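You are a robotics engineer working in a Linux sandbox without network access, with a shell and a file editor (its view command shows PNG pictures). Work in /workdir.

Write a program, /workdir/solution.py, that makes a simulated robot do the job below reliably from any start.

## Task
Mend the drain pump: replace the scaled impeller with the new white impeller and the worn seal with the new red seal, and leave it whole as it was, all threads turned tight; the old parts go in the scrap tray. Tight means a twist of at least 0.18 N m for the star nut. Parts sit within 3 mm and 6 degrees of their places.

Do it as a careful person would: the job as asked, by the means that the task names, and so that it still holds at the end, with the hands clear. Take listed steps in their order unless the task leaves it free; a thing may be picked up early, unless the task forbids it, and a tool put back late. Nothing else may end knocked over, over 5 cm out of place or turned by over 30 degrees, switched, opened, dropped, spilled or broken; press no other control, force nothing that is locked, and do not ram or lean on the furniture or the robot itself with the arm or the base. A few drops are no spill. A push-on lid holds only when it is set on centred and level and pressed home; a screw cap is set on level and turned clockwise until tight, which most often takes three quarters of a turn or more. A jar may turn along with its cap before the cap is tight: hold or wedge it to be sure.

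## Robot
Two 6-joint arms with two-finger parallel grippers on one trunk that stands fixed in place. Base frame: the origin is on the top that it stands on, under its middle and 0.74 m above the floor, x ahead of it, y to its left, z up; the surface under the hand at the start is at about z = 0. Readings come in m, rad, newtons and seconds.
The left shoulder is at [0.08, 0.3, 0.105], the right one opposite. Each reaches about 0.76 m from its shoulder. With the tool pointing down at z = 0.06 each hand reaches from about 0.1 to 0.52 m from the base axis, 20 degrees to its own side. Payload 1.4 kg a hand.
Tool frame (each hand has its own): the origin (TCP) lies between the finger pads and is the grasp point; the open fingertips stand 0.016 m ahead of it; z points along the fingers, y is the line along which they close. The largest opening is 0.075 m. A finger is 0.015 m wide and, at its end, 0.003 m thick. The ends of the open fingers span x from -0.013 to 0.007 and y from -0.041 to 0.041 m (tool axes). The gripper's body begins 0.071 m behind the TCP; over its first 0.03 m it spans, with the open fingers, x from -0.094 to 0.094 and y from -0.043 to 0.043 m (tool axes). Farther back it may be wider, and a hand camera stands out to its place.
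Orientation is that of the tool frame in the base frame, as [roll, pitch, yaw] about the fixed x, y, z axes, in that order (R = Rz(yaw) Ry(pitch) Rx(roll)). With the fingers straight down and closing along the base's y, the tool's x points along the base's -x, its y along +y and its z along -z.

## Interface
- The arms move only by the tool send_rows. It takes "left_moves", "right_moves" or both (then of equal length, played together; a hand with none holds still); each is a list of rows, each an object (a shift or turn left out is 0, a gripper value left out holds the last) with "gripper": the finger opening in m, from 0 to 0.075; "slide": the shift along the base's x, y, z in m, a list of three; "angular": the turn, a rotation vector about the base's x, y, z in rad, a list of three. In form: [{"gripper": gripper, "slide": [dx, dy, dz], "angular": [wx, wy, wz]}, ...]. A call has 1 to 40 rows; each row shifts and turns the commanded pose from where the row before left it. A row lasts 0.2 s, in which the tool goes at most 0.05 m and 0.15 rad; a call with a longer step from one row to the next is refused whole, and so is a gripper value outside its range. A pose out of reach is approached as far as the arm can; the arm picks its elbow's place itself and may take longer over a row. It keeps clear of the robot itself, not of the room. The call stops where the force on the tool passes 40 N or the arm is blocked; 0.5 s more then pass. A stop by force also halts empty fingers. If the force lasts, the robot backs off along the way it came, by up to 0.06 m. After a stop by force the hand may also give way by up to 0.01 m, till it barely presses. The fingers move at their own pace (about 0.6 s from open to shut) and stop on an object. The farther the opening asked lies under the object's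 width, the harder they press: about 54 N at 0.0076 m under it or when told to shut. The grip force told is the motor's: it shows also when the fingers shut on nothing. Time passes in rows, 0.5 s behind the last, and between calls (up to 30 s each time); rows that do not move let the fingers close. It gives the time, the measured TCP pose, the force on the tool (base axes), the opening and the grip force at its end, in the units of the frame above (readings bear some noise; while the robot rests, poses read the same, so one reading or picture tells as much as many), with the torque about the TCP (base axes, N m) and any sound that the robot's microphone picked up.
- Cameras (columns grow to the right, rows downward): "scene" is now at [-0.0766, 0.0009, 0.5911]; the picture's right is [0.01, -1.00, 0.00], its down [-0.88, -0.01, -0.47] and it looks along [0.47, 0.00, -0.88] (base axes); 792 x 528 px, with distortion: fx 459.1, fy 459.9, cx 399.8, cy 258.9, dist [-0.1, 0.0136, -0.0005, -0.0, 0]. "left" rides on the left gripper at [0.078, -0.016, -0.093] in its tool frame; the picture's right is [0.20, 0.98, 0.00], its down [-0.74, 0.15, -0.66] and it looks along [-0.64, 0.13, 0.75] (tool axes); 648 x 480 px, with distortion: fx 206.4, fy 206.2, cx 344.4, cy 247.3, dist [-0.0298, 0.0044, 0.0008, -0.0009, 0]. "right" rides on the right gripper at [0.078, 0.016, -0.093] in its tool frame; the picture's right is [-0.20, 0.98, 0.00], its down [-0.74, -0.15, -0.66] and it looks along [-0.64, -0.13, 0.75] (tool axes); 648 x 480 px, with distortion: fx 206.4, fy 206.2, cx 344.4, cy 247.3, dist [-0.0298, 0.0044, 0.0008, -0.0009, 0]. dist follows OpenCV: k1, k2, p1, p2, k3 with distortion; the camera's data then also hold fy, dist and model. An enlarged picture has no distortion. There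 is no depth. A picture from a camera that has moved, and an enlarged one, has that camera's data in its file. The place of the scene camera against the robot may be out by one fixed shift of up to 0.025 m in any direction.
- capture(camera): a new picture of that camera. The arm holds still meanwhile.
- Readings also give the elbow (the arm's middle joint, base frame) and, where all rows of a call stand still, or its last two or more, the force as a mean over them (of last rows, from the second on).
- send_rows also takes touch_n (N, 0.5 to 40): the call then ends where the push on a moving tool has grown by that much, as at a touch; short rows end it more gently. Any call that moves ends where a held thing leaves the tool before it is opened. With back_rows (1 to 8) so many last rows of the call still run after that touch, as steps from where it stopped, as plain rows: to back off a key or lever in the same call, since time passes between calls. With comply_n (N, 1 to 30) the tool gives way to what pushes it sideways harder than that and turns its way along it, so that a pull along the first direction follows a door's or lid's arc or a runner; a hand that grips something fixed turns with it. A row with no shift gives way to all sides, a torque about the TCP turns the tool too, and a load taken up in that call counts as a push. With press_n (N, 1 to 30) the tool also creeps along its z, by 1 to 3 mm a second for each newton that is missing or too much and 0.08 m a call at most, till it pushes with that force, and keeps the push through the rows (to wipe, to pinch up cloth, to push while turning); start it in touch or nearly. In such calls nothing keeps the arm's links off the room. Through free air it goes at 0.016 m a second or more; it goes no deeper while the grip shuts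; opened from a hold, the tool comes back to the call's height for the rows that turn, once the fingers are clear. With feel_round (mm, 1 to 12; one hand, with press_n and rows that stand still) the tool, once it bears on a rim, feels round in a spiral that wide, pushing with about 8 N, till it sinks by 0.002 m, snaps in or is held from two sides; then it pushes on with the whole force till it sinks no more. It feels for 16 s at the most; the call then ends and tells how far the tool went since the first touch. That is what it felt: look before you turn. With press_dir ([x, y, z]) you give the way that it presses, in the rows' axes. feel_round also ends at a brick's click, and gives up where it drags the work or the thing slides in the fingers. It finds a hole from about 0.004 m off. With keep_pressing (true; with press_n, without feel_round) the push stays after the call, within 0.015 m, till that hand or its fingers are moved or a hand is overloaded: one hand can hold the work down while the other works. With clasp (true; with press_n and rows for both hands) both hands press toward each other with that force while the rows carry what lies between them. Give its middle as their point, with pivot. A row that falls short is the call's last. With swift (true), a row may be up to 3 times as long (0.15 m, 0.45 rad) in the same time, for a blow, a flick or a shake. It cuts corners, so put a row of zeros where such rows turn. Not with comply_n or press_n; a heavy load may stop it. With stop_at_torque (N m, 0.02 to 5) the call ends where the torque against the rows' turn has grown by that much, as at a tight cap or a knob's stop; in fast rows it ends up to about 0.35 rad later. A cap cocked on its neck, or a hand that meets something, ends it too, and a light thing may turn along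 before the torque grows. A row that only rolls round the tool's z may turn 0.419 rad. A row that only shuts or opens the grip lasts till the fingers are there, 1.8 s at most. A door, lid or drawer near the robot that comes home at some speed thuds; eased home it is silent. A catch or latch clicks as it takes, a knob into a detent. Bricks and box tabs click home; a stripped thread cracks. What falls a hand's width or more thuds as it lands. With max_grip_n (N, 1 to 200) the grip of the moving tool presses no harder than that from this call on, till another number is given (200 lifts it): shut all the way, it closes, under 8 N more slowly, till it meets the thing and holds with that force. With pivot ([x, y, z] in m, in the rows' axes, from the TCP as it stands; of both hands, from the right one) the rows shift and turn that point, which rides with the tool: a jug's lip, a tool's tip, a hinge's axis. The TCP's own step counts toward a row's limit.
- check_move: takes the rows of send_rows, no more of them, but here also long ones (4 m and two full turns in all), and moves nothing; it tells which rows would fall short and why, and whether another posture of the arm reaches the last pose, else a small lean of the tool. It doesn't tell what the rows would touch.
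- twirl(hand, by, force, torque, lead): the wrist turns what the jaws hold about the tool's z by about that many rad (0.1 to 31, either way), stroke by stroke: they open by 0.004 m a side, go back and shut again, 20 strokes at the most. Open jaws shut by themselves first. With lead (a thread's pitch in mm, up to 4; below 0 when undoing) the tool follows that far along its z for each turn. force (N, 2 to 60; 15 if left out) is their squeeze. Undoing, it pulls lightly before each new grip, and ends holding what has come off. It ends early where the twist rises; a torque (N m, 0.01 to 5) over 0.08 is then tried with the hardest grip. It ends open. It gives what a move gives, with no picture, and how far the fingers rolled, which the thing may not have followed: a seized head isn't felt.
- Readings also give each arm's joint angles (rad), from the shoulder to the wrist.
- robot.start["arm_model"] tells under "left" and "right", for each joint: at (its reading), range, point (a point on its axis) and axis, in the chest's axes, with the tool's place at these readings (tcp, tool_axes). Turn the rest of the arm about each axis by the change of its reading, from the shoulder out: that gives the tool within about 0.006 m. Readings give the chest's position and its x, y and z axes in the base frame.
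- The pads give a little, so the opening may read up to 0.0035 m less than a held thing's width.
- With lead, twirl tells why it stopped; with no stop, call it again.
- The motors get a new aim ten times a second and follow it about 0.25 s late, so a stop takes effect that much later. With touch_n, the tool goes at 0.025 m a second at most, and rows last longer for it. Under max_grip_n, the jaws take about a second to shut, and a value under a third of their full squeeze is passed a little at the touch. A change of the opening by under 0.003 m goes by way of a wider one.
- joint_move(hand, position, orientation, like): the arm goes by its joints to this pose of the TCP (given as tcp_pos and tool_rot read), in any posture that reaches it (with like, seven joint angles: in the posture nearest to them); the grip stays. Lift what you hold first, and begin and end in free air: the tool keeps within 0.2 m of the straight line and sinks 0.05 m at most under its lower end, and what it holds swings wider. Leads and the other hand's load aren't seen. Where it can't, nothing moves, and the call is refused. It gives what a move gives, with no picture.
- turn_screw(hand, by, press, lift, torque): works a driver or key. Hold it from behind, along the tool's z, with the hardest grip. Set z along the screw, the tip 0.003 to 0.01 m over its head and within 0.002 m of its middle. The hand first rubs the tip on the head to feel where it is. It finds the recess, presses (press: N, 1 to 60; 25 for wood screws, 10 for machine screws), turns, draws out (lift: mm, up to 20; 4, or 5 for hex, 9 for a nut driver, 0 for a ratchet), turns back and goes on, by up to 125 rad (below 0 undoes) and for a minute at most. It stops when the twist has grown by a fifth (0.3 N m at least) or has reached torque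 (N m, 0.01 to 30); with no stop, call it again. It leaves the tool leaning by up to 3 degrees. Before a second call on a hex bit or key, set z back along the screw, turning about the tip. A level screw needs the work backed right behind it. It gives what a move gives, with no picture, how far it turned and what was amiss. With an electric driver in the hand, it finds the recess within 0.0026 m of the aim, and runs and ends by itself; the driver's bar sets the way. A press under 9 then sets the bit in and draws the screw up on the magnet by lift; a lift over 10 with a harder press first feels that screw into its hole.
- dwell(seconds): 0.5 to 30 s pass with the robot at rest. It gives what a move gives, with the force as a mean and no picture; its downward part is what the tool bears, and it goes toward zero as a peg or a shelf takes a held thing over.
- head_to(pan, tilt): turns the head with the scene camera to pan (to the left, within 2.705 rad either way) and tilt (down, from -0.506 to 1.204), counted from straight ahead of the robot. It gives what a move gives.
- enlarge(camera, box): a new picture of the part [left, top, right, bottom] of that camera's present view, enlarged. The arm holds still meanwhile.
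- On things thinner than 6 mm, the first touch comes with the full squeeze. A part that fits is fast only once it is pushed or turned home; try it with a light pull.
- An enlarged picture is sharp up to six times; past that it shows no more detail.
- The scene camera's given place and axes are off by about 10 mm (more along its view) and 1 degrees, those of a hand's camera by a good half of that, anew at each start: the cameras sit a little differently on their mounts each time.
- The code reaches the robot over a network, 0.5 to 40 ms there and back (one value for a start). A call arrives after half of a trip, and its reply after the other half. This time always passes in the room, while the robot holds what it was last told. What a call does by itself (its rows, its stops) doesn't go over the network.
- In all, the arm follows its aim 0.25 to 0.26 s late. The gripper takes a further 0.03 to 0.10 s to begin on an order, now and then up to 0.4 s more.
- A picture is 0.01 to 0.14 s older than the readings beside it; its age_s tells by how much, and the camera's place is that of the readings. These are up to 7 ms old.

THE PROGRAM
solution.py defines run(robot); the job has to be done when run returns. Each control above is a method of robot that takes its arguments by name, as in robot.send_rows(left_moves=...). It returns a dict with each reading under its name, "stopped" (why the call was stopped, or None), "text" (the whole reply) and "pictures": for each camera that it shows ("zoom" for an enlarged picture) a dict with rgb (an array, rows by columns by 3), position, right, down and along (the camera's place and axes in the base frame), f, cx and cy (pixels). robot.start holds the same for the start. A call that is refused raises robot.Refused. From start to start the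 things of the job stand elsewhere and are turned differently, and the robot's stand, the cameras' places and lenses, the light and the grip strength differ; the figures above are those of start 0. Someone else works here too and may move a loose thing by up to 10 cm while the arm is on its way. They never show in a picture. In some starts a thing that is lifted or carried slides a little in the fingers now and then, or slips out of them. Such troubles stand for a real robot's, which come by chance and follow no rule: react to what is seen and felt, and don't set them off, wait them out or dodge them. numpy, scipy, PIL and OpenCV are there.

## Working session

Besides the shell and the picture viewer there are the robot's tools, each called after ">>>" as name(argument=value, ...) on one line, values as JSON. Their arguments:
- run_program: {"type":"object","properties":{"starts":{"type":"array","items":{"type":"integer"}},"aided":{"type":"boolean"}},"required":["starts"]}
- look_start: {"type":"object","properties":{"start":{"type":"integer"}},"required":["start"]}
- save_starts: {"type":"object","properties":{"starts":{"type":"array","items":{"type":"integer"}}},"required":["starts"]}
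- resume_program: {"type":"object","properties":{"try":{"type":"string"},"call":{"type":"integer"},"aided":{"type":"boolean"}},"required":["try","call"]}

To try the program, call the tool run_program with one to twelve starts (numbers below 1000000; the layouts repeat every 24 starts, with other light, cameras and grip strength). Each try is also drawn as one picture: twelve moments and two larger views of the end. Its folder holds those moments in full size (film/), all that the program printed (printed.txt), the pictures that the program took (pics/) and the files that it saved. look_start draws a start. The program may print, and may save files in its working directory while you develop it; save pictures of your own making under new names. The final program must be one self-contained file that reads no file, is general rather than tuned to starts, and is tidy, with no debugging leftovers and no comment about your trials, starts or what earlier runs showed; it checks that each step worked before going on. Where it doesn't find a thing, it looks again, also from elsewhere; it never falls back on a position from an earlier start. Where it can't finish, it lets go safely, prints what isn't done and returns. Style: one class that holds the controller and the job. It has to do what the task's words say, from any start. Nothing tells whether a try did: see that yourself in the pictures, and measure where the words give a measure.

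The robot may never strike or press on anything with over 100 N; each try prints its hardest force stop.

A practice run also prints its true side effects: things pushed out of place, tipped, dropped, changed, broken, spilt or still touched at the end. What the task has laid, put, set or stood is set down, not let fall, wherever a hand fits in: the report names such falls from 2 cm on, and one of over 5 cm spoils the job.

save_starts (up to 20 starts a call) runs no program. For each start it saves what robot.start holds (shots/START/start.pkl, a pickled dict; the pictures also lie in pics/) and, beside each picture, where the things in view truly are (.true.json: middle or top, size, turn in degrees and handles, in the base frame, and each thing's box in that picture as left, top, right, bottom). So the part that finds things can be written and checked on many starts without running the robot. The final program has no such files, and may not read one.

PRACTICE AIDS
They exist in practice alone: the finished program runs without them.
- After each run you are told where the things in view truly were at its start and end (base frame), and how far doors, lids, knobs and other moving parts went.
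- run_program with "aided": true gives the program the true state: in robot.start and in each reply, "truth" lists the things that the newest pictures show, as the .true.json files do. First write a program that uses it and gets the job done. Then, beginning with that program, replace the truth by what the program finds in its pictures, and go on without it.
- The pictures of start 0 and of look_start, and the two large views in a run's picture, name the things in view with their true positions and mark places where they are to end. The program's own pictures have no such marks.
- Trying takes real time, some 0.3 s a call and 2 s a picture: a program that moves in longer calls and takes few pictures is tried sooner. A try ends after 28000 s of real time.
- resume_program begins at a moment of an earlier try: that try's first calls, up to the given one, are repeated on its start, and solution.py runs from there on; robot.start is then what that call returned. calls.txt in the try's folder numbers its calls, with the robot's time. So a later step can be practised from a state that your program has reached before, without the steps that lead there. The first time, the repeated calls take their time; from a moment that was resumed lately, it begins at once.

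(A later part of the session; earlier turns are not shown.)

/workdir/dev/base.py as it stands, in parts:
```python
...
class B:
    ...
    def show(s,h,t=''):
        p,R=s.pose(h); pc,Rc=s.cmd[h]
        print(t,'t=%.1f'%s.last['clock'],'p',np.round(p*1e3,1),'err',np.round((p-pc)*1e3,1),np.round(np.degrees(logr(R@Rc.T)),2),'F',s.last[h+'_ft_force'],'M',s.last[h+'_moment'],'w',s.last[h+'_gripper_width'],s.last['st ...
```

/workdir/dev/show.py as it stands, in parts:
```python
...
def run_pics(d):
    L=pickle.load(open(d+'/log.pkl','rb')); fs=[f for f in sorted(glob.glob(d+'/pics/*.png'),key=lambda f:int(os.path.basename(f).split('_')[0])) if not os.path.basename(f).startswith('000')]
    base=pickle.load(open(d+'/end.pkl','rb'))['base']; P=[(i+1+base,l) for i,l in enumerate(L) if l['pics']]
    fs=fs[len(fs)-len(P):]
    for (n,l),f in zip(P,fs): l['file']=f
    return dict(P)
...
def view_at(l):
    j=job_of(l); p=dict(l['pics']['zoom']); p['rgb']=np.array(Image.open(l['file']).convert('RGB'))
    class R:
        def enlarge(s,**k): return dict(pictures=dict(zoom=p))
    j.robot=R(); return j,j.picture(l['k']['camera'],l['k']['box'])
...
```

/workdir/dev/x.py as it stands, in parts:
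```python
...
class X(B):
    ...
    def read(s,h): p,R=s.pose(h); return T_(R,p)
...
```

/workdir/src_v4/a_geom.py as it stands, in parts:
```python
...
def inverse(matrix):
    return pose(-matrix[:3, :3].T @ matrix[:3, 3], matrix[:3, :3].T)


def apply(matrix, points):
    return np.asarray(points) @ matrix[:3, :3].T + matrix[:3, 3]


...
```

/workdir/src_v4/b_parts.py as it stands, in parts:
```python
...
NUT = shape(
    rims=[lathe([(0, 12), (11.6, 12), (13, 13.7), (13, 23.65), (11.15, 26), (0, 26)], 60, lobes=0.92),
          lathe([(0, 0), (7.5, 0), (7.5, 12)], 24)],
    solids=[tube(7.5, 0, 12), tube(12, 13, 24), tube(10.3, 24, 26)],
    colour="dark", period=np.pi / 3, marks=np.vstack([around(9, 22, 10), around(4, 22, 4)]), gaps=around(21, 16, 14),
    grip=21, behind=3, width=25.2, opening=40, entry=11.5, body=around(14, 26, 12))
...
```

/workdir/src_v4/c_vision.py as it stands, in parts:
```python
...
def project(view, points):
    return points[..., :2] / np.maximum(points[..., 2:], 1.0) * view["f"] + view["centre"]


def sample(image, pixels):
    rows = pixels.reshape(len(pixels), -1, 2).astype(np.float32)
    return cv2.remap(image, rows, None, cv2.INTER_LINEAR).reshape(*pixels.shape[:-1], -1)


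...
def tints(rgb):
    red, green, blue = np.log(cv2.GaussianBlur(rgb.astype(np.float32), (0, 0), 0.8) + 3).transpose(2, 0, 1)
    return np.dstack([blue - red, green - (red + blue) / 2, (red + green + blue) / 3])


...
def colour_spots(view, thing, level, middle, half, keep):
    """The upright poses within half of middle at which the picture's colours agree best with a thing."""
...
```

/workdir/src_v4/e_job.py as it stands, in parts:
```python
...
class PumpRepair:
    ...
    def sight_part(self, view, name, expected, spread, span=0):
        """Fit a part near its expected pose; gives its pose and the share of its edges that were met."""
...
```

```bash
cd /workdir; cat src/a_geom.py src/b_parts.py
```

```text
"""Mend the drain pump: strip it, scrap the worn parts, fit the new ones, close it up.

Lengths are in millimetres and angles in radians; poses are 4 x 4 matrices.
"""
import cv2
import numpy as np
from scipy.spatial import ConvexHull
from scipy.spatial.transform import Rotation


# ---------------------------------------------------------------- rigid motions

def turn(vector):
    return cv2.Rodrigues(np.array(vector, float))[0]


def turn_of(rotation):
    skew = (rotation - rotation.T)[[2, 0, 1], [1, 2, 0]] / 2
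    sine, cosine = np.linalg.norm(skew), (np.trace(rotation) - 1) / 2
    if cosine < -0.99:
        return Rotation.from_matrix(rotation).as_rotvec()
    return skew * np.arctan2(sine, cosine) / max(sine, 1e-12)


def pose(position=(0, 0, 0), rotation=np.eye(3)):
    matrix = np.eye(4)
    matrix[:3, :3], matrix[:3, 3] = rotation, position
    return matrix


def upright(position, yaw=0.0):
    return pose(position, turn([0, 0, yaw]))


def raised(matrix, height):
    return pose((0, 0, height)) @ matrix


def twist(step):
    return pose(step[:3], turn(step[3:]))


def twist_of(matrix):
    return np.r_[matrix[:3, 3], turn_of(matrix[:3, :3])]


def inverse(matrix):
    return pose(-matrix[:3, :3].T @ matrix[:3, 3], matrix[:3, :3].T)


def apply(matrix, points):
    return np.asarray(points) @ matrix[:3, :3].T + matrix[:3, 3]


def squared_up(rotation):
    left, _, right = np.linalg.svd(rotation)
    return left @ right


def yaw_of(matrix):
    return np.arctan2(matrix[1, 0] - matrix[0, 1], matrix[0, 0] + matrix[1, 1])


def lean_of(matrix):
    return np.arccos(min(1.0, matrix[2, 2]))


def wrapped(angle, period=2 * np.pi):
    return (angle + period / 2) % period - period / 2


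def unit(vectors):
    return vectors / (np.linalg.norm(vectors, axis=-1, keepdims=True) + 1e-12)


# ---------------------------------------------------------------- shapes

def around(radius, z, count, at=(0, 0), lobes=0.0):
    angle = (np.arange(count) + 0.5) * 2 * np.pi / count
    radius = radius - lobes * np.cos(6 * angle)
    return np.c_[at[0] + radius * np.cos(angle), at[1] + radius * np.sin(angle), np.full(count, z)]


def outline(points):
    """A closed curve as rows of a point and its tangent."""
    return np.c_[points, unit(np.roll(points, -1, 0) - np.roll(points, 1, 0))]


def circle(radius, z, count, at=(0, 0), lobes=0.0):
    return outline(around(radius, z, count, at, lobes))


def segment(start, end, count):
    start, span = np.array(start, float), np.subtract(end, start)
    return np.c_[start + (np.arange(count)[:, None] + 0.5) / count * span, np.tile(unit(span), (count, 1))]


def rectangle(x0, x1, y, z, count, corner=0.0):
    return np.vstack([segment((x, corner - y, z), (x, y - corner, z), count) for x in (x0, x1)]
                     + [segment((x0 + corner, s, z), (x1 - corner, s, z), count) for s in (-y, y)])


def spun(rows, angles):
    """Copies of points, or of points with tangents, turned about z."""
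    rows = np.asarray(rows, float)
    return np.vstack([(rows.reshape(-1, 3) @ turn([0, 0, a]).T).reshape(rows.shape) for a in angles])


def tube(radius, z0, z1, at=(0, 0), bore=0.0):
    return ("tube", np.array(at, float), z0, z1, bore, radius)


def hull(corners):
    return ("hull", ConvexHull(corners).equations)


def box(low, high, yaw=0.0):
    corners = [(x, y, z) for x in (low[0], high[0]) for y in (low[1], high[1]) for z in (low[2], high[2])]
    return hull(spun(corners, [yaw]))


def lathe(profile, count, at=(0, 0), lobes=0.0):
    """The corners of an (r, z) profile that runs anticlockwise, each with the normals of its two faces."""
    faces = unit(np.diff(np.array(profile, float), axis=0))
    rows = []
    for (radius, z), *pair in zip(profile[1:], faces, faces[1:]):
        curve = circle(radius, z, count, at, lobes)
        outward = np.cross(curve[:, 3:], (0, 0, 1))
        rows.append(np.hstack([curve] + [outward * dz - (0, 0, dr) for dr, dz in pair]))
    return np.vstack(rows)


def shape(curves=(), rims=(), rods=(), solids=(), **more):
    """What a camera sees of a thing: curves always, rims and rods (start, end, radius, count) in outline only."""
    return dict(curves=np.vstack([np.empty((0, 6)), *curves]), rims=np.vstack([np.empty((0, 12)), *rims]),
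                rods=list(rods), solids=list(solids), **more)


def edges_from(thing, eye):
    rims = thing["rims"]
    toward = eye - rims[:, :3]
    rows = [thing["curves"], rims[(toward * rims[:, 6:9]).sum(1) * (toward * rims[:, 9:]).sum(1) < 0, :6]]
    for start, end, radius, count in thing["rods"]:
        axis = segment(start, end, count)
        toward = eye - axis[0, :3]
        toward -= axis[0, 3:] * (toward @ axis[0, 3:])
        cosine = min(1.0, radius / np.linalg.norm(toward))
        aside = np.cross(axis[0, 3:], unit(toward)) * np.sqrt(1 - cosine ** 2)
        rows += [axis + np.r_[radius * (cosine * unit(toward) + side * aside), 0, 0, 0] for side in (1, -1)]
    return np.vstack(rows)


def through_disc(start, step, radius):
    a, b = (step * step).sum(1) + 1e-12, (start * step).sum(1)
    square = b * b - a * ((start * start).sum(1) - radius ** 2)
    root = np.sqrt(np.maximum(square, 0))
    return np.where(square > 0, (-b - root) / a, 9e9), np.where(square > 0, (root - b) / a, 9e9)


def hidden(points, eye, solids, skin):
    """Which points have a solid, shrunk by skin, between them and the eye."""
    ray = eye - points + 1e-9
    blocked = np.zeros(len(points), bool)
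    for kind, *size in solids:
        if kind == "tube":
            at, z0, z1, bore, radius = size
            ends = (np.array([[z0 + skin], [z1 - skin]]) - points[:, 2]) / ray[:, 2]
            enter, leave = through_disc(points[:, :2] - at, ray[:, :2], radius - skin)
            enter, leave = np.maximum(enter, ends.min(0)).clip(0), np.minimum(leave, ends.max(0)).clip(None, 1)
            hit = leave > enter
            if bore:
                first, last = through_disc(points[:, :2] - at, ray[:, :2], bore + skin)
                hit &= (enter < first) | (leave > last)
        else:
            normals, offsets = size[0][:, :3].T, size[0][:, 3]
            rate = ray @ normals
            meet = -(points @ normals + offsets + skin) / rate
            hit = np.where(rate >= 0, meet, 1).min(1).clip(None, 1) > np.where(rate < 0, meet, 0).max(1).clip(0)
        blocked |= hit
    return blocked


def distance_to(points, solids):
    """A lower bound of each point's distance from the solids; negative inside."""
    nearest = np.full(len(points), 1e3)
    for kind, *size in solids:
        if kind == "tube":
            at, z0, z1, bore, radius = size
            out = np.linalg.norm(points[:, :2] - at, axis=1)
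            gap = np.max([out - radius, bore - out if bore else out - radius, z0 - points[:, 2], points[:, 2] - z1], 0)
        else:
            gap = (points @ size[0][:, :3].T + size[0][:, 3]).max(1)
        nearest = np.minimum(nearest, gap)
    return nearest


# ---------------------------------------------------------------- the gripper and the parts

FINGER_CORNERS = np.array([[7.2, 2.5, 15.5], [7.4, 7.4, -12.0], [6.6, -0.1, 15.0], [-3.8, 0.1, 15.3], [-16.8, 0.1, 0.8],
                           [-52.1, 2.6, -38.0], [7.55, 22.0, -47.3], [-9, 0.1, 9.5], [7.3, 22.8, -48.7],
                           [6.3, 24.0, -70.1]])
FINGER_EDGES = [(-1, 0, 1, 14), (1, 0, 1, 14), (-1, 0, 2, 2), (1, 0, 2, 2), (1, 2, 3, 5), (1, 3, 4, 10), (1, 4, 5, 14),
                (-1, 7, 4, 6), (-1, 4, 5, 14), (-1, 1, 6, 14), (1, 1, 8, 14), (1, 8, 9, 10)]
FINGER_SECTIONS = [(15.5, -4, 2.5), (-12, -29, 7.4), (-70, -82, 30)]  # z, rearmost x, thickness


def finger_shape(hand, width):
    mirror = 1 if hand == "left" else -1
    corners = FINGER_CORNERS + [0, width / 2, 0]
    return shape([segment(*corners[[a, b]] * [1, side * mirror, 1], count) for side, a, b, count in FINGER_EDGES])


def finger_solids(width):
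    return [hull([(x, side * (width / 2 + y), z) for z, rear, thick in FINGER_SECTIONS[k:k + 2]
                  for x in (rear, 7.4) for y in (0, thick)]) for side in (1, -1) for k in (0, 1)]


THIRDS, QUARTERS = np.radians([0, 120, 240]), np.radians([0, 90, 180, 270])
STUDS = spun([(58, 0, 0)], THIRDS)[:, :2]


def gripper_points(width):
    """Points all over the fingers, the gripper's body and its camera, in the tool's frame."""
    z = np.linspace(15.5, -70, 15)
    rear, thick = (np.interp(-z, [-s[0] for s in FINGER_SECTIONS], [s[k] for s in FINGER_SECTIONS]) for k in (1, 2))
    fingers = [np.c_[rear + (7.4 - rear) * a, side * (width / 2 + thick * b), z]
               for side in (1, -1) for a in np.linspace(0, 1, 5) for b in (0, 0.5 + a / 2)]
    body = [(x, y, -71) for x in np.linspace(-94, 94, 15) for y in np.linspace(-1, 1, 9) * (66 if x < 10 else 36)]
    return np.vstack(fingers + [body, np.add(body, (0, 0, -30))])


def on_x(points, height):
    """Points made round the z axis, laid round a level axis along x instead."""
    return points[:, [2, 0, 1]] + (0, 0, height)


def patch(xs, ys, z):
    return np.array([(x, y, z) for x in xs for y in ys], float)


SEAL_SECTION = [(24.7, 0), (27.3, 0), (28.45, 1.15), (28.45, 4.5), (27.3, 5.65), (24.7, 5.65), (23.4, 4.35), (23.4, 1.3)]
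ARM_OF_RING = np.vstack([segment((26, y, 3.85), (49, y, 3.85), 10) for y in (-6.95, 6.95)]
                        + [circle(3.75, 3.85, 12, (58, 0)), circle(10.05, 3.85, 28, (58, 0))[np.r_[:10, 18:28]]])
VANE = np.vstack([segment((7, y, 43.7), (18.8, y, 43.7), 6) for y in (-0.93, 0.93)]
                 + [segment((18.8, y, 36.5), (18.8, y, 43.5), 3) for y in (-0.93, 0.93)])

# colour: what marks show and gaps do not. period: the turn that leaves it looking the same, 0 if any does.
# grip: height of the TCP above its foot. behind: how far off the TCP the pads hold it best.
# entry: how far above its seat it first meets the pump.
PUMP = shape(
    curves=[rectangle(-89.6, 79.8, 84.65, 11.9, 30), circle(20.3, 67.5, 30)]
    + [circle(5.05, 13.2, 16, (x, y)) for x in (-81, 71) for y in (-76, 76)]
    + [circle(r, z, count, at) for at in STUDS for r, z, count in ((8, 88.5, 20), (2, 103.5, 8))],
    rods=[((*at, 14), (*at, 80), 4.85, 14) for at in STUDS],
    solids=[tube(25.5, 12, 56), tube(23.2, 56, 67, bore=20.3), box((-52, -16, 12), (-44, 16, 82)),
            box((-20, -28, 12), (52, 28, 46)), box((-89.6, -84.6, 0), (79.8, 84.6, 11.9))]
    + [tube(r, z0, z1, at) for at in STUDS for r, z0, z1 in ((4.85, 12, 86), (8, 85.5, 88.5), (3, 88, 103.5))],
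    colour="pale", period=2 * np.pi, marks=rectangle(-82, 72, 77, 12, 6, 10)[:, :3],
    gaps=rectangle(-100, 90, 95, 12, 6)[:, :3])
NUT = shape(
    rims=[lathe([(0, 12), (11.6, 12), (13, 13.7), (13, 23.65), (11.15, 26), (0, 26)], 60, lobes=0.92),
          lathe([(0, 0), (7.5, 0), (7.5, 12)], 24)],
    solids=[tube(7.5, 0, 12), tube(12, 13, 24), tube(10.3, 24, 26)],
    colour="dark", period=np.pi / 3, marks=np.vstack([around(9, 22, 10), around(4, 22, 4)]), gaps=around(21, 16, 14),
    grip=21, behind=3, width=25.2, opening=40, entry=11.5, body=around(14, 26, 12))
RING = shape(
    curves=[circle(24.55, 18, 48), circle(18.75, 18, 48), spun(ARM_OF_RING, THIRDS)],
    solids=[tube(24.5, 0, 17.9, bore=18.8)] + [box((22, -7, 0), (50, 7, 3.8), a) for a in THIRDS]
    + [tube(10, 0, 3.8, at, 3.8) for at in STUDS],
    colour="pale", period=2 * np.pi / 3,
    marks=np.vstack([around(21.6, 18, 12), spun(patch((40, 46, 51, 65), (-3, 3), 4), THIRDS)]),
    gaps=spun(np.vstack([patch((44, 58), (-18, 18), 4), patch((-42, -58), (-10, 10), 4)]), THIRDS),
    grip=23, width=49.5, opening=64, entry=34,
    body=np.vstack([around(25, 18, 12), spun(patch((38, 52, 67), (-9, 9), 4), THIRDS)]))
HOUSING = shape(
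    curves=[circle(13.9, 61, 48), circle(18.1, 59.2, 48), circle(28.6, 25.5, 60), circle(28.6, 0, 60),
            outline(on_x(around(9.5, -65.7, 30), 11.9))],
    rods=[((0, 0, 29), (0, 0, 58), 18.1, 8), ((0, 0, 2), (0, 0, 24), 28.6, 6), ((-31, 0, 11.9), (-57, 0, 11.9), 9.05, 26)],
    solids=[tube(18, 25, 59), tube(28.4, 0, 25.3), hull(on_x(np.vstack([around(9, x, 12) for x in (-66, 0)]), 11.9))],
    colour="cream", period=2 * np.pi,
    marks=np.vstack([around(23, 27, 12), patch((-38, -46, -54, -60), (-4, 4), 16)]),
    gaps=np.vstack([around(44, 22, 12)[np.r_[:5, 7:12]], patch((-50, -60), (-19, 19), 12)]),
    grip=55, width=35.5, opening=52, entry=19, body=np.vstack([around(29, 27, 14), patch((-44, -66), (-10, 10), 22)]))
SEAL = shape(
    rims=[lathe(SEAL_SECTION + SEAL_SECTION[:2], 60)], solids=[tube(27.3, 1.3, 4.3, bore=24.7)],
    colour="red", period=0, marks=around(26, 4, 20), gaps=np.vstack([around(16, 4, 8), around(36, 4, 12)]),
    grip=11.5, width=56, opening=68, entry=11.5, body=around(29, 5, 14))
IMPELLER = shape(
    curves=[circle(5.2, 54, 16), circle(6.2, 53, 16), circle(19.05, 36, 40), circle(19.05, 33, 40), circle(9.95, 1.3, 20),
            spun(VANE, QUARTERS)],
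    rods=[((0, 0, 3), (0, 0, 32), 9.95, 10), ((0, 0, 44), (0, 0, 52), 6.2, 4)],
    solids=[tube(9.8, 1.5, 33), tube(18.9, 33, 36), tube(6.1, 36, 53)]
    + [box((-18.7, -0.9, 36), (18.7, 0.9, 43.6), a) for a in QUARTERS[:2]],
    colour="white", period=np.pi / 2, marks=np.vstack([around(15, 39, 12), around(7, 42, 6)]), gaps=around(27, 39, 16),
    grip=62.5, width=11.5, opening=26, entry=31, body=around(19, 46, 10))
TRAY = shape(
    curves=[rectangle(-85, 85, 60, 30, 20, 12)], solids=[box((-85, -60, 0), (85, 60, 4))]
    + [box((-85, 56, 0), (85, 60, 29.5), a) for a in (0, np.pi)] + [box((81, -60, 0), (85, 60, 29.5), a) for a in (0, np.pi)],
    colour="yellow", period=np.pi, marks=rectangle(-78, 78, 53, 28, 7)[:, :3], gaps=rectangle(-94, 94, 69, 24, 7)[:, :3])
STAND = shape(
    curves=[rows for s in (1, -1) for rows in (
        segment((33, 200 * s, 2), (87, 200 * s, 2), 16), segment((26, 340 * s, 2), (26, 390 * s, 2), 8),
        *[segment((x, 208 * s, 2), (x, 260 * s, 2), 12) for x in (26, 94)],
        *[circle(3.1, 2, 6, (x, y * s)) for x in (40, 80) for y in (210, 250)])])
STAND_SOLIDS = [tube(55, 0, 60), tube(48, 0, 600), tube(52, 0, 140, (60, 300)), tube(52, 0, 140, (60, -300))]

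# Each part's shape and its seat on the pump.
NUTS = ["first nut", "second nut", "third nut"]
PARTS = {name: (NUT, pose((*at, 92))) for name, at in zip(NUTS, STUDS)} | {
    "clamp ring": (RING, pose((0, 0, 88.1))), "housing": (HOUSING, pose((0, 0, 61))),
    "worn seal": (SEAL, pose((0, 0, 56.3))), "red seal": (SEAL, pose((0, 0, 56.3))),
    "scaled impeller": (IMPELLER, pose((0, 0, 26))), "white impeller": (IMPELLER, pose((0, 0, 26))),
    "scrap tray": (TRAY, None)}
SPARE_BLOCK_HEIGHT = 17.6

# Ranges of blueness, greenness and brightness, as logarithms and relative to the table top.
COLOURS = dict(
    table=((-0.17, 0.15), (-0.07, 0.07), (-0.7, 0.4)), pale=((-0.8, -0.2), (-0.1, 0.1), (-0.45, 1)),
    white=((-0.62, -0.22), (-0.08, 0.08), (-0.1, 1)), cream=((-0.9, -0.42), (-0.05, 0.14), (-0.4, 1)),
    dark=((-0.7, -0.1), (-0.1, 0.1), (-3, -0.4)), red=((-4, -0.85), (-2, -0.2), (-1, 1)),
    yellow=((-4, -1.0), (0.2, 2), (-1, 1)))
```

```bash
cd /workdir; cat src/c_vision.py src/d_arm.py; cat build.py; cat dev/harness.py
```

```text
# ---------------------------------------------------------------- fitting shapes to pictures

def view_of(picture):
    """An undistorted picture with its camera's data."""
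    rgb = picture["rgb"].astype(np.float32)
    axes = squared_up(np.column_stack([picture["right"], picture["down"], picture["along"]]))
    return dict(rgb=rgb, f=float(picture["f"]), centre=np.array([picture["cx"], picture["cy"]], float),
                size=np.array(rgb.shape[1::-1]), camera=pose(np.array(picture["position"]) * 1e3, axes), slopes={})


def project(view, points):
    return points[..., :2] / np.maximum(points[..., 2:], 1.0) * view["f"] + view["centre"]


def sample(image, pixels):
    rows = pixels.reshape(len(pixels), -1, 2).astype(np.float32)
    return cv2.remap(image, rows, None, cv2.INTER_LINEAR).reshape(*pixels.shape[:-1], -1)


def edge_strength(view, pixels, normals, blur):
    """The picture's slope across and along each edge, at a row of pixels for each edge point."""
    if blur not in view["slopes"]:
        smooth = cv2.GaussianBlur(np.sqrt(view["rgb"] + 4) * 16, (0, 0), blur)
        view["slopes"][blur] = [cv2.Sobel(smooth, cv2.CV_32F, *order) / 8 for order in ((1, 0), (0, 1))]
    gx, gy = (sample(slope, pixels) for slope in view["slopes"][blur])
    nx, ny = normals.T[:, :, None, None].astype(np.float32)
    return np.linalg.norm(gx * nx + gy * ny, axis=-1), np.linalg.norm(gy * nx - gx * ny, axis=-1)


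def visible_edges(view, thing, placed, others):
    """placed takes the thing into the camera's frame; others are (solids, placed) that may hide it."""
    eye = inverse(placed)[:3, 3]
    edges = edges_from(thing, eye)
    points = apply(placed, edges[:, :3])
    pixels = project(view, points)
    seen = (points[:, 2] > 20) & ((pixels > 3) & (pixels < view["size"] - 4)).all(1)
    seen &= ~hidden(edges[:, :3], eye, thing["solids"], 0.25)
    for solids, other in others:
        back = inverse(other)
        seen &= ~hidden(apply(back, points), back[:3, 3], solids, -0.7)
    return edges[seen]


def drawn(view, edges, placed):
    pixels = project(view, apply(placed, edges[:, :3]))
    along = unit(project(view, apply(placed, edges[:, :3] + 0.1 * edges[:, 3:])) - pixels)
    return pixels, np.c_[-along[:, 1], along[:, 0]]


def nearest_edges(view, pixels, normals, reach):
    """How far along its normal each point finds an edge in the picture, and how surely."""
    blur = 1.0 if reach < 5 else 1.5
    steps = np.arange(-reach - 1, reach + 1.1, 0.5)
    across, along = edge_strength(view, pixels[:, None] + steps[:, None] * normals[:, None], normals, blur)
    middle = across[:, 1:-1]
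    peak = (middle >= across[:, :-2]) & (middle > across[:, 2:]) & (middle > 1.5 / blur) & (middle > 2 * along[:, 1:-1])
    merit = np.where(peak, np.sqrt(middle) * np.exp(-1.5 * (steps[1:-1] / reach) ** 2), 0)
    best, found = merit.argmax(1) + 1, merit.max(1) > 0
    before, top, after = (across[np.arange(len(best)), best + k] for k in (-1, 0, 1))
    offset = steps[best] + 0.25 * (before - after) / np.minimum(before - 2 * top + after, -1e-6)
    return np.where(found, offset, 0), np.where(found, top * blur / (top * blur + 4), 0)


def refine(view, thing, placed, others, spread, expected=None, reaches=(8, 6, 4, 3, 2, 2)):
    """Pull a shape onto the picture's edges; gives its pose, the share of edges met and the fit's covariance."""
    expected = placed if expected is None else expected
    prior, damping = np.diag(1 / np.square(spread)), np.diag([0, 0, 0, 0, 0, 1e4])
    for reach in reaches:
        edges = visible_edges(view, thing, placed, others)
        if len(edges) < 20:
            return placed, 0.0, np.linalg.inv(prior)
        pixels, normals = drawn(view, edges, placed)
        offset, sureness = nearest_edges(view, pixels, normals, reach)
        targets = pixels + normals * offset[:, None]
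        for _ in range(3):
            points = apply(placed, edges[:, :3])
            miss = ((targets - project(view, points)) * normals).sum(1)
            pull = np.c_[normals, -(normals * points[:, :2]).sum(1) / points[:, 2]] @ placed[:3, :3]
            pull *= view["f"] / points[:, 2:]
            jacobian = np.c_[pull, np.cross(edges[:, :3], pull)]
            weighted = jacobian.T * sureness / (1 + (miss / (0.3 * reach)) ** 2) ** 2
            covariance = np.linalg.inv(weighted @ jacobian + prior + damping)
            placed = placed @ twist(covariance @ (weighted @ miss - prior @ twist_of(inverse(expected) @ placed)))
    return placed, float(np.mean((sureness > 0) & (np.abs(miss) < 1.2))), covariance


def edge_support(view, pixels, normals, blur):
    across, along = edge_strength(view, pixels, normals, blur)
    clean = np.maximum(across - 1.5 * along, 0)
    return (clean / (clean + 2)).mean(0)


def slide(view, thing, guesses, others, span, keep):
    """Slide each guessed pose up to span pixels over the picture; gives the best few."""
    steps = np.arange(-span, span + 0.1, max(2, span / 16))
    shifts = np.stack(np.meshgrid(steps, steps), -1).reshape(-1, 2)
    found = []
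    for placed in guesses:
        edges = visible_edges(view, thing, placed, others)
        if len(edges) >= 20:
            edges = edges[::len(edges) // 150 + 1]
            pixels, normals = drawn(view, edges, placed)
            support = edge_support(view, pixels[:, None] + shifts, normals, 2.5)
            middle = apply(placed, edges[:, :3]).mean(0)
            ray = unit(np.r_[(project(view, middle) + shifts[support.argmax()] - view["centre"]) / view["f"], 1])
            found.append((support.max(), pose(rotation=turn(np.cross(unit(middle), ray))) @ placed))
    return [placed for _, placed in sorted(found, key=lambda item: -item[0])[:keep]]


def best_turn(view, thing, placed, others, within):
    """Turn a thing about its own axis to where the picture shows what stands out from its round body."""
    def support(turned):
        edges = visible_edges(view, thing, turned, others)
        edges = edges[np.abs((unit(edges[:, :2]) * edges[:, 3:5]).sum(1)) + np.abs(edges[:, 5]) > 0.05]
        if len(edges) == 0:
            return 0.0
        pixels, normals = drawn(view, edges, turned)
        return (edge_support(view, pixels[:, None], normals, 2.5)[0] - 0.15) * len(edges)

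    return max((placed @ upright((0, 0, 0), yaw) for yaw in np.linspace(-within, within, 61 if within < 1 else 281)), key=support)


def best_fit(view, thing, guesses, others, spread, expected=None):
    fits = [refine(view, thing, placed, others, spread, expected) for placed in guesses]
    return max(fits, key=lambda fit: fit[1], default=(expected, 0.0, None))


def tints(rgb):
    red, green, blue = np.log(cv2.GaussianBlur(rgb.astype(np.float32), (0, 0), 0.8) + 3).transpose(2, 0, 1)
    return np.dstack([blue - red, green - (red + blue) / 2, (red + green + blue) / 3])


def table_tint(rgb):
    """The tint of the blue table top, which fills much of a picture; other colours are judged against it."""
    pixels = tints(rgb).reshape(-1, 3)
    bluish = pixels[(pixels[:, 0] > 0.1) & (np.abs(pixels[:, 1]) < 0.1) & (pixels[:, 2] > 4)]
    return np.median(bluish[np.abs(bluish[:, 0] - np.percentile(bluish[:, 0], 85)) < 0.08], axis=0)


def colour_map(view, colour):
    """How well each pixel matches a colour, from 0 to 1."""
    tint, (low, high) = tints(view["rgb"]) - view["table"], np.array(COLOURS[colour], np.float32).T
    return (np.minimum(tint - low, high - tint) / (0.1, 0.04, 0.16) + 0.5).clip(0, 1).min(-1).astype(np.float32)


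def colour_at(view, matches, points):
    return sample(matches, project(view, apply(inverse(view["camera"]), points)))[..., 0]


def colour_spots(view, thing, level, middle, half, keep):
    """The upright poses within half of middle at which the picture's colours agree best with a thing."""
    matches, step = colour_map(view, thing["colour"]), 2.0
    size = np.abs(thing["gaps"][:, :2]).max() * 1.5 // step + 1
    xs, ys = (middle[k] + step * np.arange(-size - half[k] // step, size + half[k] // step + 1) for k in (0, 1))
    flat = np.stack(np.meshgrid(xs, ys, [level + np.median(thing["marks"][:, 2])], indexing="ij"), -1)[:, :, 0]
    above = cv2.GaussianBlur(colour_at(view, matches, flat), (0, 0), 0.8)
    yaws = np.arange(0, thing["period"], 0.1) if thing["period"] > 2 else np.zeros(1)
    scores = []
    for yaw in yaws:
        kernel = np.zeros((int(2 * size + 1),) * 2, np.float32)
        for points, weight in ((thing["marks"], 1), (thing["gaps"], -1)):
            np.add.at(kernel, tuple(np.rint(spun(points, [yaw])[:, :2] / step + size).astype(int).T), weight / len(points))
        scores.append(cv2.matchTemplate(above, kernel, cv2.TM_CCORR))
    scores, spots = np.array(scores), []
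    for _ in range(keep):
        k, i, j = np.unravel_index(scores.argmax(), scores.shape)
        spots.append((scores[k, i, j], upright((xs[i + int(size)], ys[j + int(size)], level), yaws[k])))
        alike = np.abs(wrapped(yaws - yaws[k], max(thing["period"], 1))) < 0.6
        scores[alike, max(0, i - 7):i + 8, max(0, j - 7):j + 8] = -1
    return spots


# ---------------------------------------------------------------- arm kinematics

JOINTS = [0, 1, 3, 4, 5, 6]
DOWN = np.diag([-1.0, 1.0, -1.0])
PINCH, FINGERTIP = 11.0, 16.0  # along the fingers from the TCP


def arm_from(start, hand):
    model, chest = start["arm_model"][hand], np.array(start["chest position"])
    return dict(at=np.array(model["at"])[JOINTS], range=np.array(model["range"])[JOINTS],
                points=(np.array(model["point"])[JOINTS] + chest) * 1e3, axes=unit(np.array(model["axis"])[JOINTS]),
                tool=pose((np.array(model["tcp"]) + chest) * 1e3, squared_up(np.array(model["tool_axes"]).T)))


def forward(arm, joints):
    """The tool's pose, with a point on each joint's axis and its direction."""
    rotation, shift, points, axes = np.eye(3), np.zeros(3), [], []
    for point, axis, angle in zip(arm["points"], arm["axes"], joints - arm["at"]):
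        points.append(rotation @ point + shift)
        axes.append(rotation @ axis)
        rotation = rotation @ turn(axis * angle)
        shift = points[-1] - rotation @ point
    return pose(shift, rotation) @ arm["tool"], np.array(points), np.array(axes)


def bearing(arm, position):
    x, y = position[:2] - arm["points"][0, :2]
    return np.arctan2(y, x)


def wrist_of(arm, tool):
    """The tool's lean (a level rotation vector) and roll, seen from the arm's own plane."""
    rotation = turn([0, 0, -bearing(arm, tool[:3, 3])]) @ tool[:3, :3] @ DOWN
    roll = yaw_of(rotation)
    return np.r_[turn_of(rotation @ turn([0, 0, -roll]))[:2], roll]


def tool_at(arm, position, wrist):
    return pose(position, turn([0, 0, bearing(arm, position)]) @ turn([*wrist[:2], 0]) @ turn([0, 0, wrist[2]]) @ DOWN)


def joints_for(arm, tool):
    """Joint angles for a pose, limits aside, and whether they reach it."""
    swivel, roll = bearing(arm, tool[:3, 3]) * arm["axes"][0, 2], -wrist_of(arm, tool)[2] * arm["axes"][5] @ arm["tool"][:3, 2]
    joints = np.array([swivel, 0.1, 1.7, 1.3, np.pi / 2, roll])
    weights = np.array([1, 1, 1, 200, 200, 200])
    for _ in range(25):
        reached, points, axes = forward(arm, joints)
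        miss = np.r_[tool[:3, 3] - reached[:3, 3], turn_of(tool[:3, :3] @ reached[:3, :3].T)] * weights
        if np.abs(miss).max() < 1e-2:
            return joints, True
        jacobian = np.c_[np.cross(axes, reached[:3, 3] - points), axes] * weights
        step = np.linalg.solve(jacobian @ jacobian.T + 10 * np.eye(6), jacobian @ miss)
        joints = joints + step / max(1, np.abs(step).max() / 0.5)
    return joints, False


def between(first, last, length, angle=0.13):
    """Poses from first (left out) to last, no farther apart than length and angle."""
    shift, spin = last[:3, 3] - first[:3, 3], turn_of(last[:3, :3] @ first[:3, :3].T)
    count = int(max(np.linalg.norm(shift) / length, np.linalg.norm(spin) / angle)) + 1
    return [pose(first[:3, 3] + shift * t, turn(spin * t) @ first[:3, :3]) for t in np.arange(1, count + 1) / count]


def grip_pose(part, where, yaw, tilt):
    """The tool on a part that stands at where, tilted about the line between the pads."""
    rotation = turn([0, 0, yaw]) @ turn([0, -tilt, 0]) @ DOWN
    return pose(where[:3, 3] + (0, 0, part["grip"] - PINCH), rotation) @ pose((part.get("behind", 0), 0, -PINCH))


def nearest_turn(part, goal, now):
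    """The goal, turned as near to the part's present yaw as its symmetry allows."""
    gap = yaw_of(now) - yaw_of(goal)
    return goal @ upright((0, 0, 0), gap - (wrapped(gap, part["period"]) if part["period"] > 2 else 0))


import sys,glob,re
src=''.join(open(f).read() for f in sorted(glob.glob('/workdir/src/[a-e]_*.py')))
a=dict(x.split('=',1) for x in sys.argv[1:] if '=' in x)
if 'final' in sys.argv:
    src=''.join(l for l in src.splitlines(True) if not l.rstrip().endswith('#D'))
else:
    src+='\nRESUME=%r; STOP=%r\n'%(a.get('resume'),a.get('stop'))+open('/workdir/dev/harness.py').read()
    if 'extra' in a: src+=open(a['extra']).read()
compile(src,'s','exec'); open('/workdir/solution.py','w').write(src)

import pickle, traceback, time
np.set_printoptions(suppress=True, precision=1, linewidth=220, sign=" ")
class Spy:
    def __init__(s, robot): s.__dict__.update(r=robot, start=robot.start, Refused=robot.Refused, log=[], tag="", job=None)
    def __getattr__(s, name):
        def call(**k):
            r = getattr(s.r, name)(**k); j = s.job
            s.log.append(dict(name=name, tag=s.tag, k=k, r={a: b for a, b in r.items() if a not in ("pictures", "truth")},
                pics={c: {a: b for a, b in p.items() if a != "rgb"} for c, p in r.get("pictures", {}).items()},
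                job=pickle.dumps(state(j, False)) if r.get("pictures") else None, truth=r.get("truth")))
            return r
        return call
def state(j, full=True):
    d = {k: v for k, v in j.__dict__.items() if k not in ("robot", "out") and (full or k not in ("free", "tall"))}
    d["reading"] = {k: v for k, v in d["reading"].items() if k not in ("pictures", "truth", "arm_model")}
    return d
class Dev(PumpRepair):
    def note(s, *a): print("%d/%.0f" % (s.base + len(s.robot.log), s.reading["clock"]), *["%.2f" % x if isinstance(x, float) else x for x in a], file=s.out, flush=True)
    def true(s, name):
        t = next((l["truth"] for l in s.robot.log[::-1] if l["truth"]), None)
        if not t or name is None: return ""
        key = {"housing": "pump housing"}.get(name, "star nut" if "nut" in name else name); p = s.where[name][:2, 3]
        c = sorted((x for x in t if x["name"] == key), key=lambda x: np.linalg.norm(np.array(x["centre"][:2]) * 1e3 - p))
        return "TRUE %s yaw %s tilt %s" % ([round(v * 1e3) for v in c[0]["centre"]], c[0]["yaw"], c[0]["tilt"]) if c else ""
    def bug(s, e):
        if type(e) is not LookupError: s.note(traceback.format_exc())
    def skip(s, label):
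        if label in s.past: return True
        s.note("=====", label); s.calls = s.base + len(s.robot.log)
        pickle.dump(state(s), open("cp_%d.pkl" % s.calls, "wb")); s.past.append(label)
        if label == STOP: raise KeyboardInterrupt
def run(robot):
    spy = Spy(robot); t0 = time.time()
    if RESUME:
        j = Dev.__new__(Dev); j.__dict__.update(pickle.load(open(RESUME, "rb"))); j.robot = spy; j.base = j.calls; j.reading.update(robot.start)
    else:
        j = Dev(spy); j.past = []; j.base = 0
    spy.job = j; j.out = open("out.txt", "w")
    try: j.work()
    except KeyboardInterrupt: pass
    except Exception: j.note(traceback.format_exc()); print(traceback.format_exc()[-400:])
    finally:
        j.note("END real %.0f" % (time.time() - t0)); pickle.dump(spy.log, open("log.pkl", "wb")); pickle.dump(state(j), open("end.pkl", "wb"))
```

```bash
cd /workdir; ls runs | tail -20; cat dev/o.sh; cat dev/m.sh; cat dev/show.py; cat dev/tr.py; cat dev/ed.py; dev/o.sh 016_start15 | awk -F/ '$1>=530 && $1<=570'
```

```text
014_start4
014_start5
014_start6
014_start7
015_start10
015_start2
015_start23
015_start3
015_start4
015_start5
015_start6
015_start8
016_start11
016_start12
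016_start13
016_start14
016_start15
016_start4
016_start8
016_start9
#!/bin/bash
# usage: o.sh rundir [from-pattern]
f=/workdir/runs/$1/out.txt
if [ -n "$2" ]; then sed -n "/$2/,\$p" $f; else cat $f; fi | grep -v "${3:-pump q0.[789]}" | sed -e 's/np.float64(\([-0-9]*\.[0-9][0-9]\)[0-9e-]*)/\1/g' -e 's/array(//g' -e 's/head pan.*//' -e 's/  */ /g' | cut -c1-170
#!/bin/bash
# mishaps with context: m.sh run [ctx] [max]
for r in /workdir/runs/$1*; do echo "## $(basename $r) $(tail -1 $r/out.txt)"; grep -v "pump q0.[789]" $r/out.txt | grep -B${2:-3} -m${3:-2} -E "MISHAP|GIVE UP|Traceback" | sed -e 's/np.float64(\([-0-9]*\.[0-9][0-9]\)[0-9e-]*)/\1/g' -e 's/LookupError//' -e 's/  */ /g' | cut -c1-190; done
# usage: show.py run n1 n2 ... [cols=3] [w=520] [raw=1] ; n = call numbers (log length incl. base); overlays believed state
import sys
exec(open('/workdir/dev/u2.py').read())
exec(compile(open('/workdir/src/e_job.py').read(),'e_job','exec'))
opt=dict(a.split('=') for a in sys.argv[2:] if '=' in a); d='/workdir/runs/'+sys.argv[1]
def run_pics(d):
    L=pickle.load(open(d+'/log.pkl','rb')); fs=[f for f in sorted(glob.glob(d+'/pics/*.png'),key=lambda f:int(os.path.basename(f).split('_')[0])) if not os.path.basename(f).startswith('000')]
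    base=pickle.load(open(d+'/end.pkl','rb'))['base']; P=[(i+1+base,l) for i,l in enumerate(L) if l['pics']]
    fs=fs[len(fs)-len(P):]
    for (n,l),f in zip(P,fs): l['file']=f
    return dict(P)
def job_of(l):
    j=PumpRepair.__new__(PumpRepair); j.__dict__.update(pickle.loads(l['job'])); j.note=lambda *a: print(*a); return j
def view_at(l):
    j=job_of(l); p=dict(l['pics']['zoom']); p['rgb']=np.array(Image.open(l['file']).convert('RGB'))
    class R:
        def enlarge(s,**k): return dict(pictures=dict(zoom=p))
    j.robot=R(); return j,j.picture(l['k']['camera'],l['k']['box'])
if __name__=='__main__':
    P=run_pics(d); ims=[]; w=int(opt.get('w',520))
    for n in [int(a) for a in sys.argv[2:] if '=' not in a]:
        n=max(k for k in P if k<=n); l=P[n]; j,v=view_at(l); items=[]
        if 'raw' not in opt and j.pump is not None:
            if l['tag'] in('pump','align','seated','fitted','nut','calib'): j.sight_pump(v)
            into=inverse(v['camera'])
            items=[(PUMP,into@j.pump,j.hiders(v,'pump'))]+[(PARTS[k][0],into@T,j.hiders(v,k)) for k,T in j.where.items() if k!=j.held and 'inner' not in opt and (k not in j.fitted or k==j.fitted[-1])]
            if j.held: j.sight_held(v); items.append((PARTS[j.held][0],j.eye[j.hand]@j.grasp,j.hiders(v,j.held)))
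        im=draw(v,items,w/v['rgb'].shape[1]); cv2.putText(im,'%d %s'%(n,l['tag']),(4,16),0,.55,(255,255,0),2); ims.append(im)
    sheet(ims,int(opt.get('cols',3)))
import pickle,sys
run,a,b,name=sys.argv[1],int(sys.argv[2]),int(sys.argv[3]),sys.argv[4]
d='/workdir/runs/'+run; L=pickle.load(open(d+'/log.pkl','rb')); base=pickle.load(open(d+'/end.pkl','rb'))['base']; last=None
for i in range(a-1-base,min(b-base,len(L))):
    l=L[i]; h='left' if 'left_moves' in l['k'] else 'right'; r=l['r']
    T=[([round(v*1e3) for v in t['centre']],t['yaw'],t['tilt']) for t in l['truth'] or [] if t['name']==name]
    s=''
    if l['name']=='send_rows': s='%d rows t%.1f %s w%.1f F%s %s %s'%(len(l['k'][h+'_moves']),r['clock'],[round(v*1e3) for v in r[h+'_tcp_pos']],r[h+'_gripper_width']*1e3,r[h+'_ft_force'],(r['stopped'] or '')[:50],[x for x in r['text'].split('\n') if 'ound' in x or 'hear' in x] or '')
    if s or T!=last: print(i+1+base,s,T if T!=last else ''); last=T
import re
B,C,D,J,A=['/workdir/src/%s.py'%n for n in ('b_parts','c_vision','d_arm','e_job','a_geom')]
def sub(f,a,b,n=1):
    s=open(f).read(); assert s.count(a)>=1,(f,a); assert n==0 or s.count(a)==n,(a,s.count(a)); open(f,'w').write(s.replace(a,b))
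def method(name,new,f=J):
    """replace a whole method (or top-level function)"""
    s=open(f).read(); ind='    ' if f==J else ''
    m=re.search(r'^%sdef %s\(.*?(?=^\n+(%s(def|#)|\S)|\Z)'%(ind,name,ind),s,re.S|re.M); assert m,name
    open(f,'w').write(s[:m.start()]+new.strip('\n')+'\n'+s[m.end():] if new else s[:m.start()]+s[m.end():].lstrip('\n'))
530/784 nut q0.92 aside 0.3 above 1.7 askew 0.7 TRUE [243, -150, 105] yaw -129.0 tilt 0
533/791 short stopped in row 14 (right hand): the torque grew by the amount asked; the commanded pose is now the measured one stopped in row 14 (right hand): the torque g
533/791 stroke 9 True [2.3, 0.6, 1.1] [-0.06, 0.17, 0.04]
536/793 nut q0.75 aside 0.2 above 0.9 askew 0.4 TRUE [243, -150, 105] yaw 7.0 tilt 0
537/795 ===== screw on the second nut
538/795 plan second nut right -2.0 [ 0. 0. 1.]
540/801 relocate second nut 0.4329162 [ -35.8 -123.1 -0.6]
541/801 plan second nut right -55.5 [ 0. 0. 1.]
542/807 slack [ -0.7 0.7 -27.8 0. -0. -0. ]
543/807 relocate second nut 0.34248465 [ 40.4 -44.2 -0.5]
544/807 search second nut 0.956295 [213.9 -4.8 -1.9]
545/807 plan second nut right -2.2 [ 0. 0. 1.]
546/813 slack [ 0.8 -0.1 26.5 -0. 0. 0. ]
547/813 relocate second nut 0.41222373 [ -39. -123.4 2.4]
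548/813 plan second nut right -53.9 [ 0. 0. 1.2]
549/819 slack [ 0.1 1.4 -28.8 0. -0. -0. ]
550/819 relocate second nut 0.51641977 [ 37.9 120.6 -4.4]
551/819 plan second nut right -2.1 [ 0. 0. 1.]
552/824 slack [ 0.2 -2.2 29.6 -0. 0. 0. ]
553/824 relocate second nut 0.2907495 [ -40.9 -120.3 4.2]
554/824 search second nut 0.4207876 [ 348.3 -118.5 -0. ]
556/831 search second nut 0.78265435 [215.4 -1.3 -2.2]
556/831 MISHAP LookupError('the second nut does not stay in one place') 
559/834 plan second nut right -2.6 [ 0. 0. 1.]
561/841 relocate second nut 0.50862783 [-4.4 1.7 -4.3]
563/844 standing q0.89 [-1.2 -3.3 8. 0.1 0. 0.9]
565/846 standing q0.90 [ 0.5 -0.8 0.4 0.5 0. -0.3]
569/851 held q0.89 moved [-1.2 0.3 -0. 0.8 0.2 0.7]
```

```bash
cd /workdir; python3 dev/show.py 016_start15 540 547 w=800 cols=2
```

```text
(no output)
```

View /workdir/v/a.png

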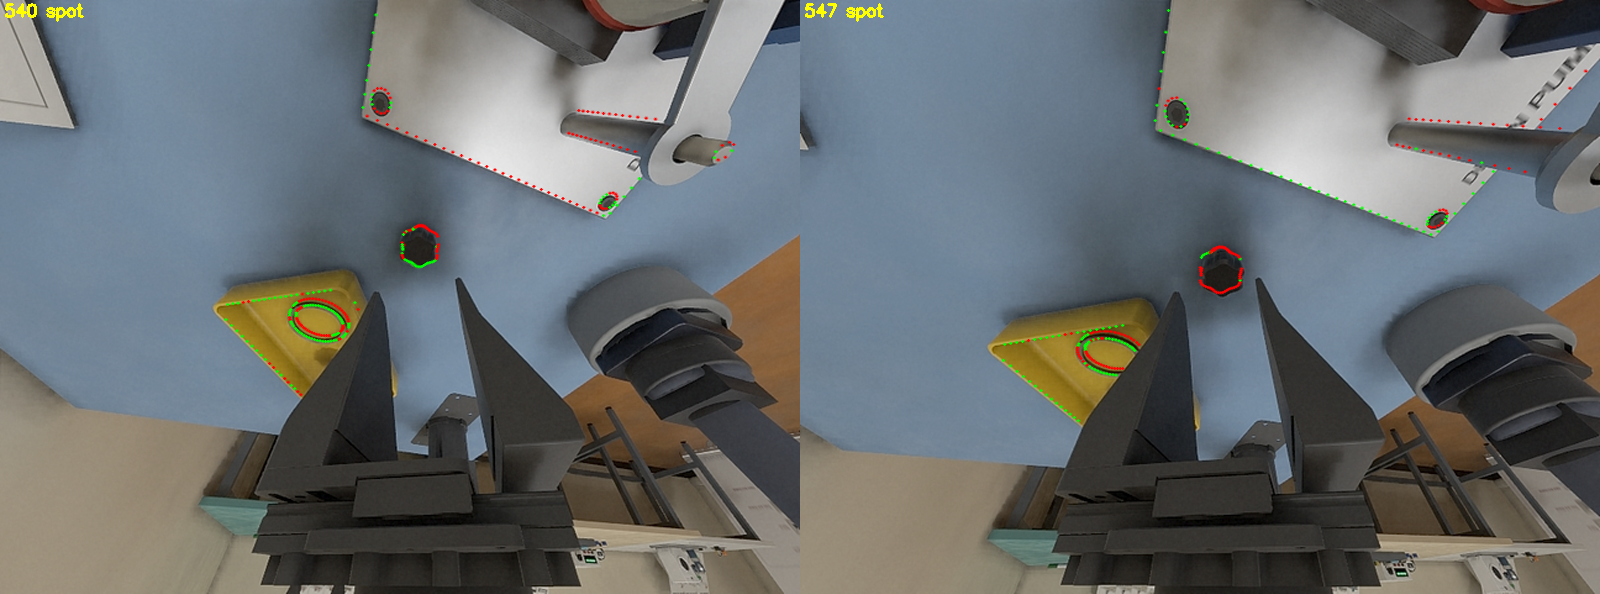

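```bash
cd /workdir; cat > /tmp/t1.py <<'E'
import sys
__name__='x'; sys.argv=['x','016_start15']; exec(open('/workdir/dev/show.py').read())
np.set_printoptions(suppress=True, precision=2, linewidth=200)
P=run_pics(d)
for n in (540,547,553,561):
    j,v=view_at(P[n]); name='second nut'; old=j.where[name]; print(n,old[:3,3])
    for c,w in colour_spots(v,NUT,0,old[:2,3],(140,140),6):
        s,sh=j.sight_part(v,name,w,(15,5,0.02),12)
        print('  col %.2f'%c,w[:3,3],'share %.2f'%sh,s[:3,3])
    s,sh=j.sight_part(v,name,old,(15,5,0.02),12); print('  direct',sh,s[:3,3])
    t=tints(v['rgb'])-v['table']; px=project(v,apply(inverse(v['camera'])@old,NUT['marks'])); print(sample(t,px)[:6], v['rgb'][int(px[0,1]),int(px[0,0])])
E
python3 /tmp/t1.py
```

```text
540 [211.35  -4.55   1.01]
  col 0.70 [ 179.35 -120.55    0.  ] share 0.62 [ 175.55 -127.62    0.43]
  col 0.61 [229.35  85.45   0.  ] share 0.00 [229.35  85.45  -0.  ]
  col 0.57 [139.35  53.45   0.  ] share 0.00 [139.35  53.45  -0.  ]
  col 0.56 [ 137.35 -138.55    0.  ] share 0.00 [ 137.35 -138.55    0.  ]
  col 0.51 [229.35  69.45   0.  ] share 0.00 [227.12  85.21  -5.42]
  col 0.51 [151.35  37.45   0.  ] share 0.00 [139.78  51.1   -1.23]
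  direct 0.9852941176470589 [211.23   0.79  -6.38]
[[-0.61 -0.01 -1.74]
 [-0.38  0.01 -1.57]
 [-0.49 -0.02 -1.53]
 [-0.36  0.   -1.58]
 [-0.57 -0.   -1.61]
 [-0.48 -0.01 -1.65]] [21. 18. 16.]
547 [213.87  -4.81  -1.9 ]
  col 0.75 [ 175.87 -122.81    0.  ] share 0.55 [ 174.88 -128.2     0.5 ]
  col 0.65 [  83.87 -116.81    0.  ] share 0.00 [  83.87 -116.81    0.  ]
  col 0.58 [155.87  31.19   0.  ] share 0.00 [155.87  31.19  -0.  ]
  col 0.56 [235.87  61.19   0.  ] share 0.00 [235.87  61.19  -0.  ]
  col 0.46 [169.87  15.19   0.  ] share 0.17 [183.92   9.93  -0.21]
  col 0.45 [235.87  45.19   0.  ] share 0.36 [221.33  27.12  -2.08]
  direct 0.7681159420289855 [210.9   -0.8   -4.01]
[[-0.68  0.02 -1.92]
 [-0.64  0.06 -1.94]
 [-0.6   0.03 -1.88]
 [-0.59  0.03 -1.86]
 [-0.62 -0.01 -1.82]
 [-0.54  0.01 -1.83]] [15. 13. 11.]
553 [212.82  -7.56  -3.9 ]
  col 0.71 [ 174.82 -121.56    0.  ] share 0.41 [ 171.92 -127.87    0.33]
  col 0.58 [156.82  28.44   0.  ] share 0.00 [156.82  28.44  -0.  ]
  col 0.50 [236.82  58.44   0.  ] share 0.00 [236.82  58.44  -0.  ]
  col 0.47 [  76.82 -113.56    0.  ] share 0.00 [  76.82 -113.56    0.  ]
  col 0.45 [170.82  12.44   0.  ] share 0.26 [182.87  11.17  -1.05]
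  col 0.45 [ 106.82 -109.56    0.  ] share 0.28 [  98.64 -111.99    1.58]
  direct 0.7857142857142857 [210.13   0.5   -4.53]
[[-0.57 -0.01 -1.7 ]
 [-0.65  0.03 -1.91]
 [-0.6   0.02 -1.89]
 [-0.64  0.02 -1.86]
 [-0.55  0.   -1.79]
 [-0.16 -0.01 -1.75]] [28. 25. 24.]
561 [215.37  -1.33  -2.19]
  col 0.71 [ 177.37 -121.33    0.  ] share 0.50 [ 175.07 -127.92    0.48]
  col 0.60 [235.37  78.67   0.  ] share 0.00 [235.37  78.67  -0.  ]
  col 0.57 [147.37  54.67   0.  ] share 0.00 [147.37  54.67  -0.  ]
  col 0.54 [209.37  -3.33   0.  ] share 0.94 [210.95   0.4   -6.45]
  col 0.52 [289.37  28.67   0.  ] share 0.28 [288.36  30.8    0.11]
  col 0.49 [159.37  38.67   0.  ] share 0.00 [159.37  38.67  -0.  ]
  direct 0.9402985074626866 [210.86   0.69  -6.99]
[[-0.45  0.04 -1.31]
 [-0.6   0.01 -1.65]
 [-0.62  0.   -1.7 ]
 [-0.63  0.03 -1.65]
 [-0.66 -0.01 -1.63]
 [-0.59  0.01 -1.67]] [31. 32. 29.]
```

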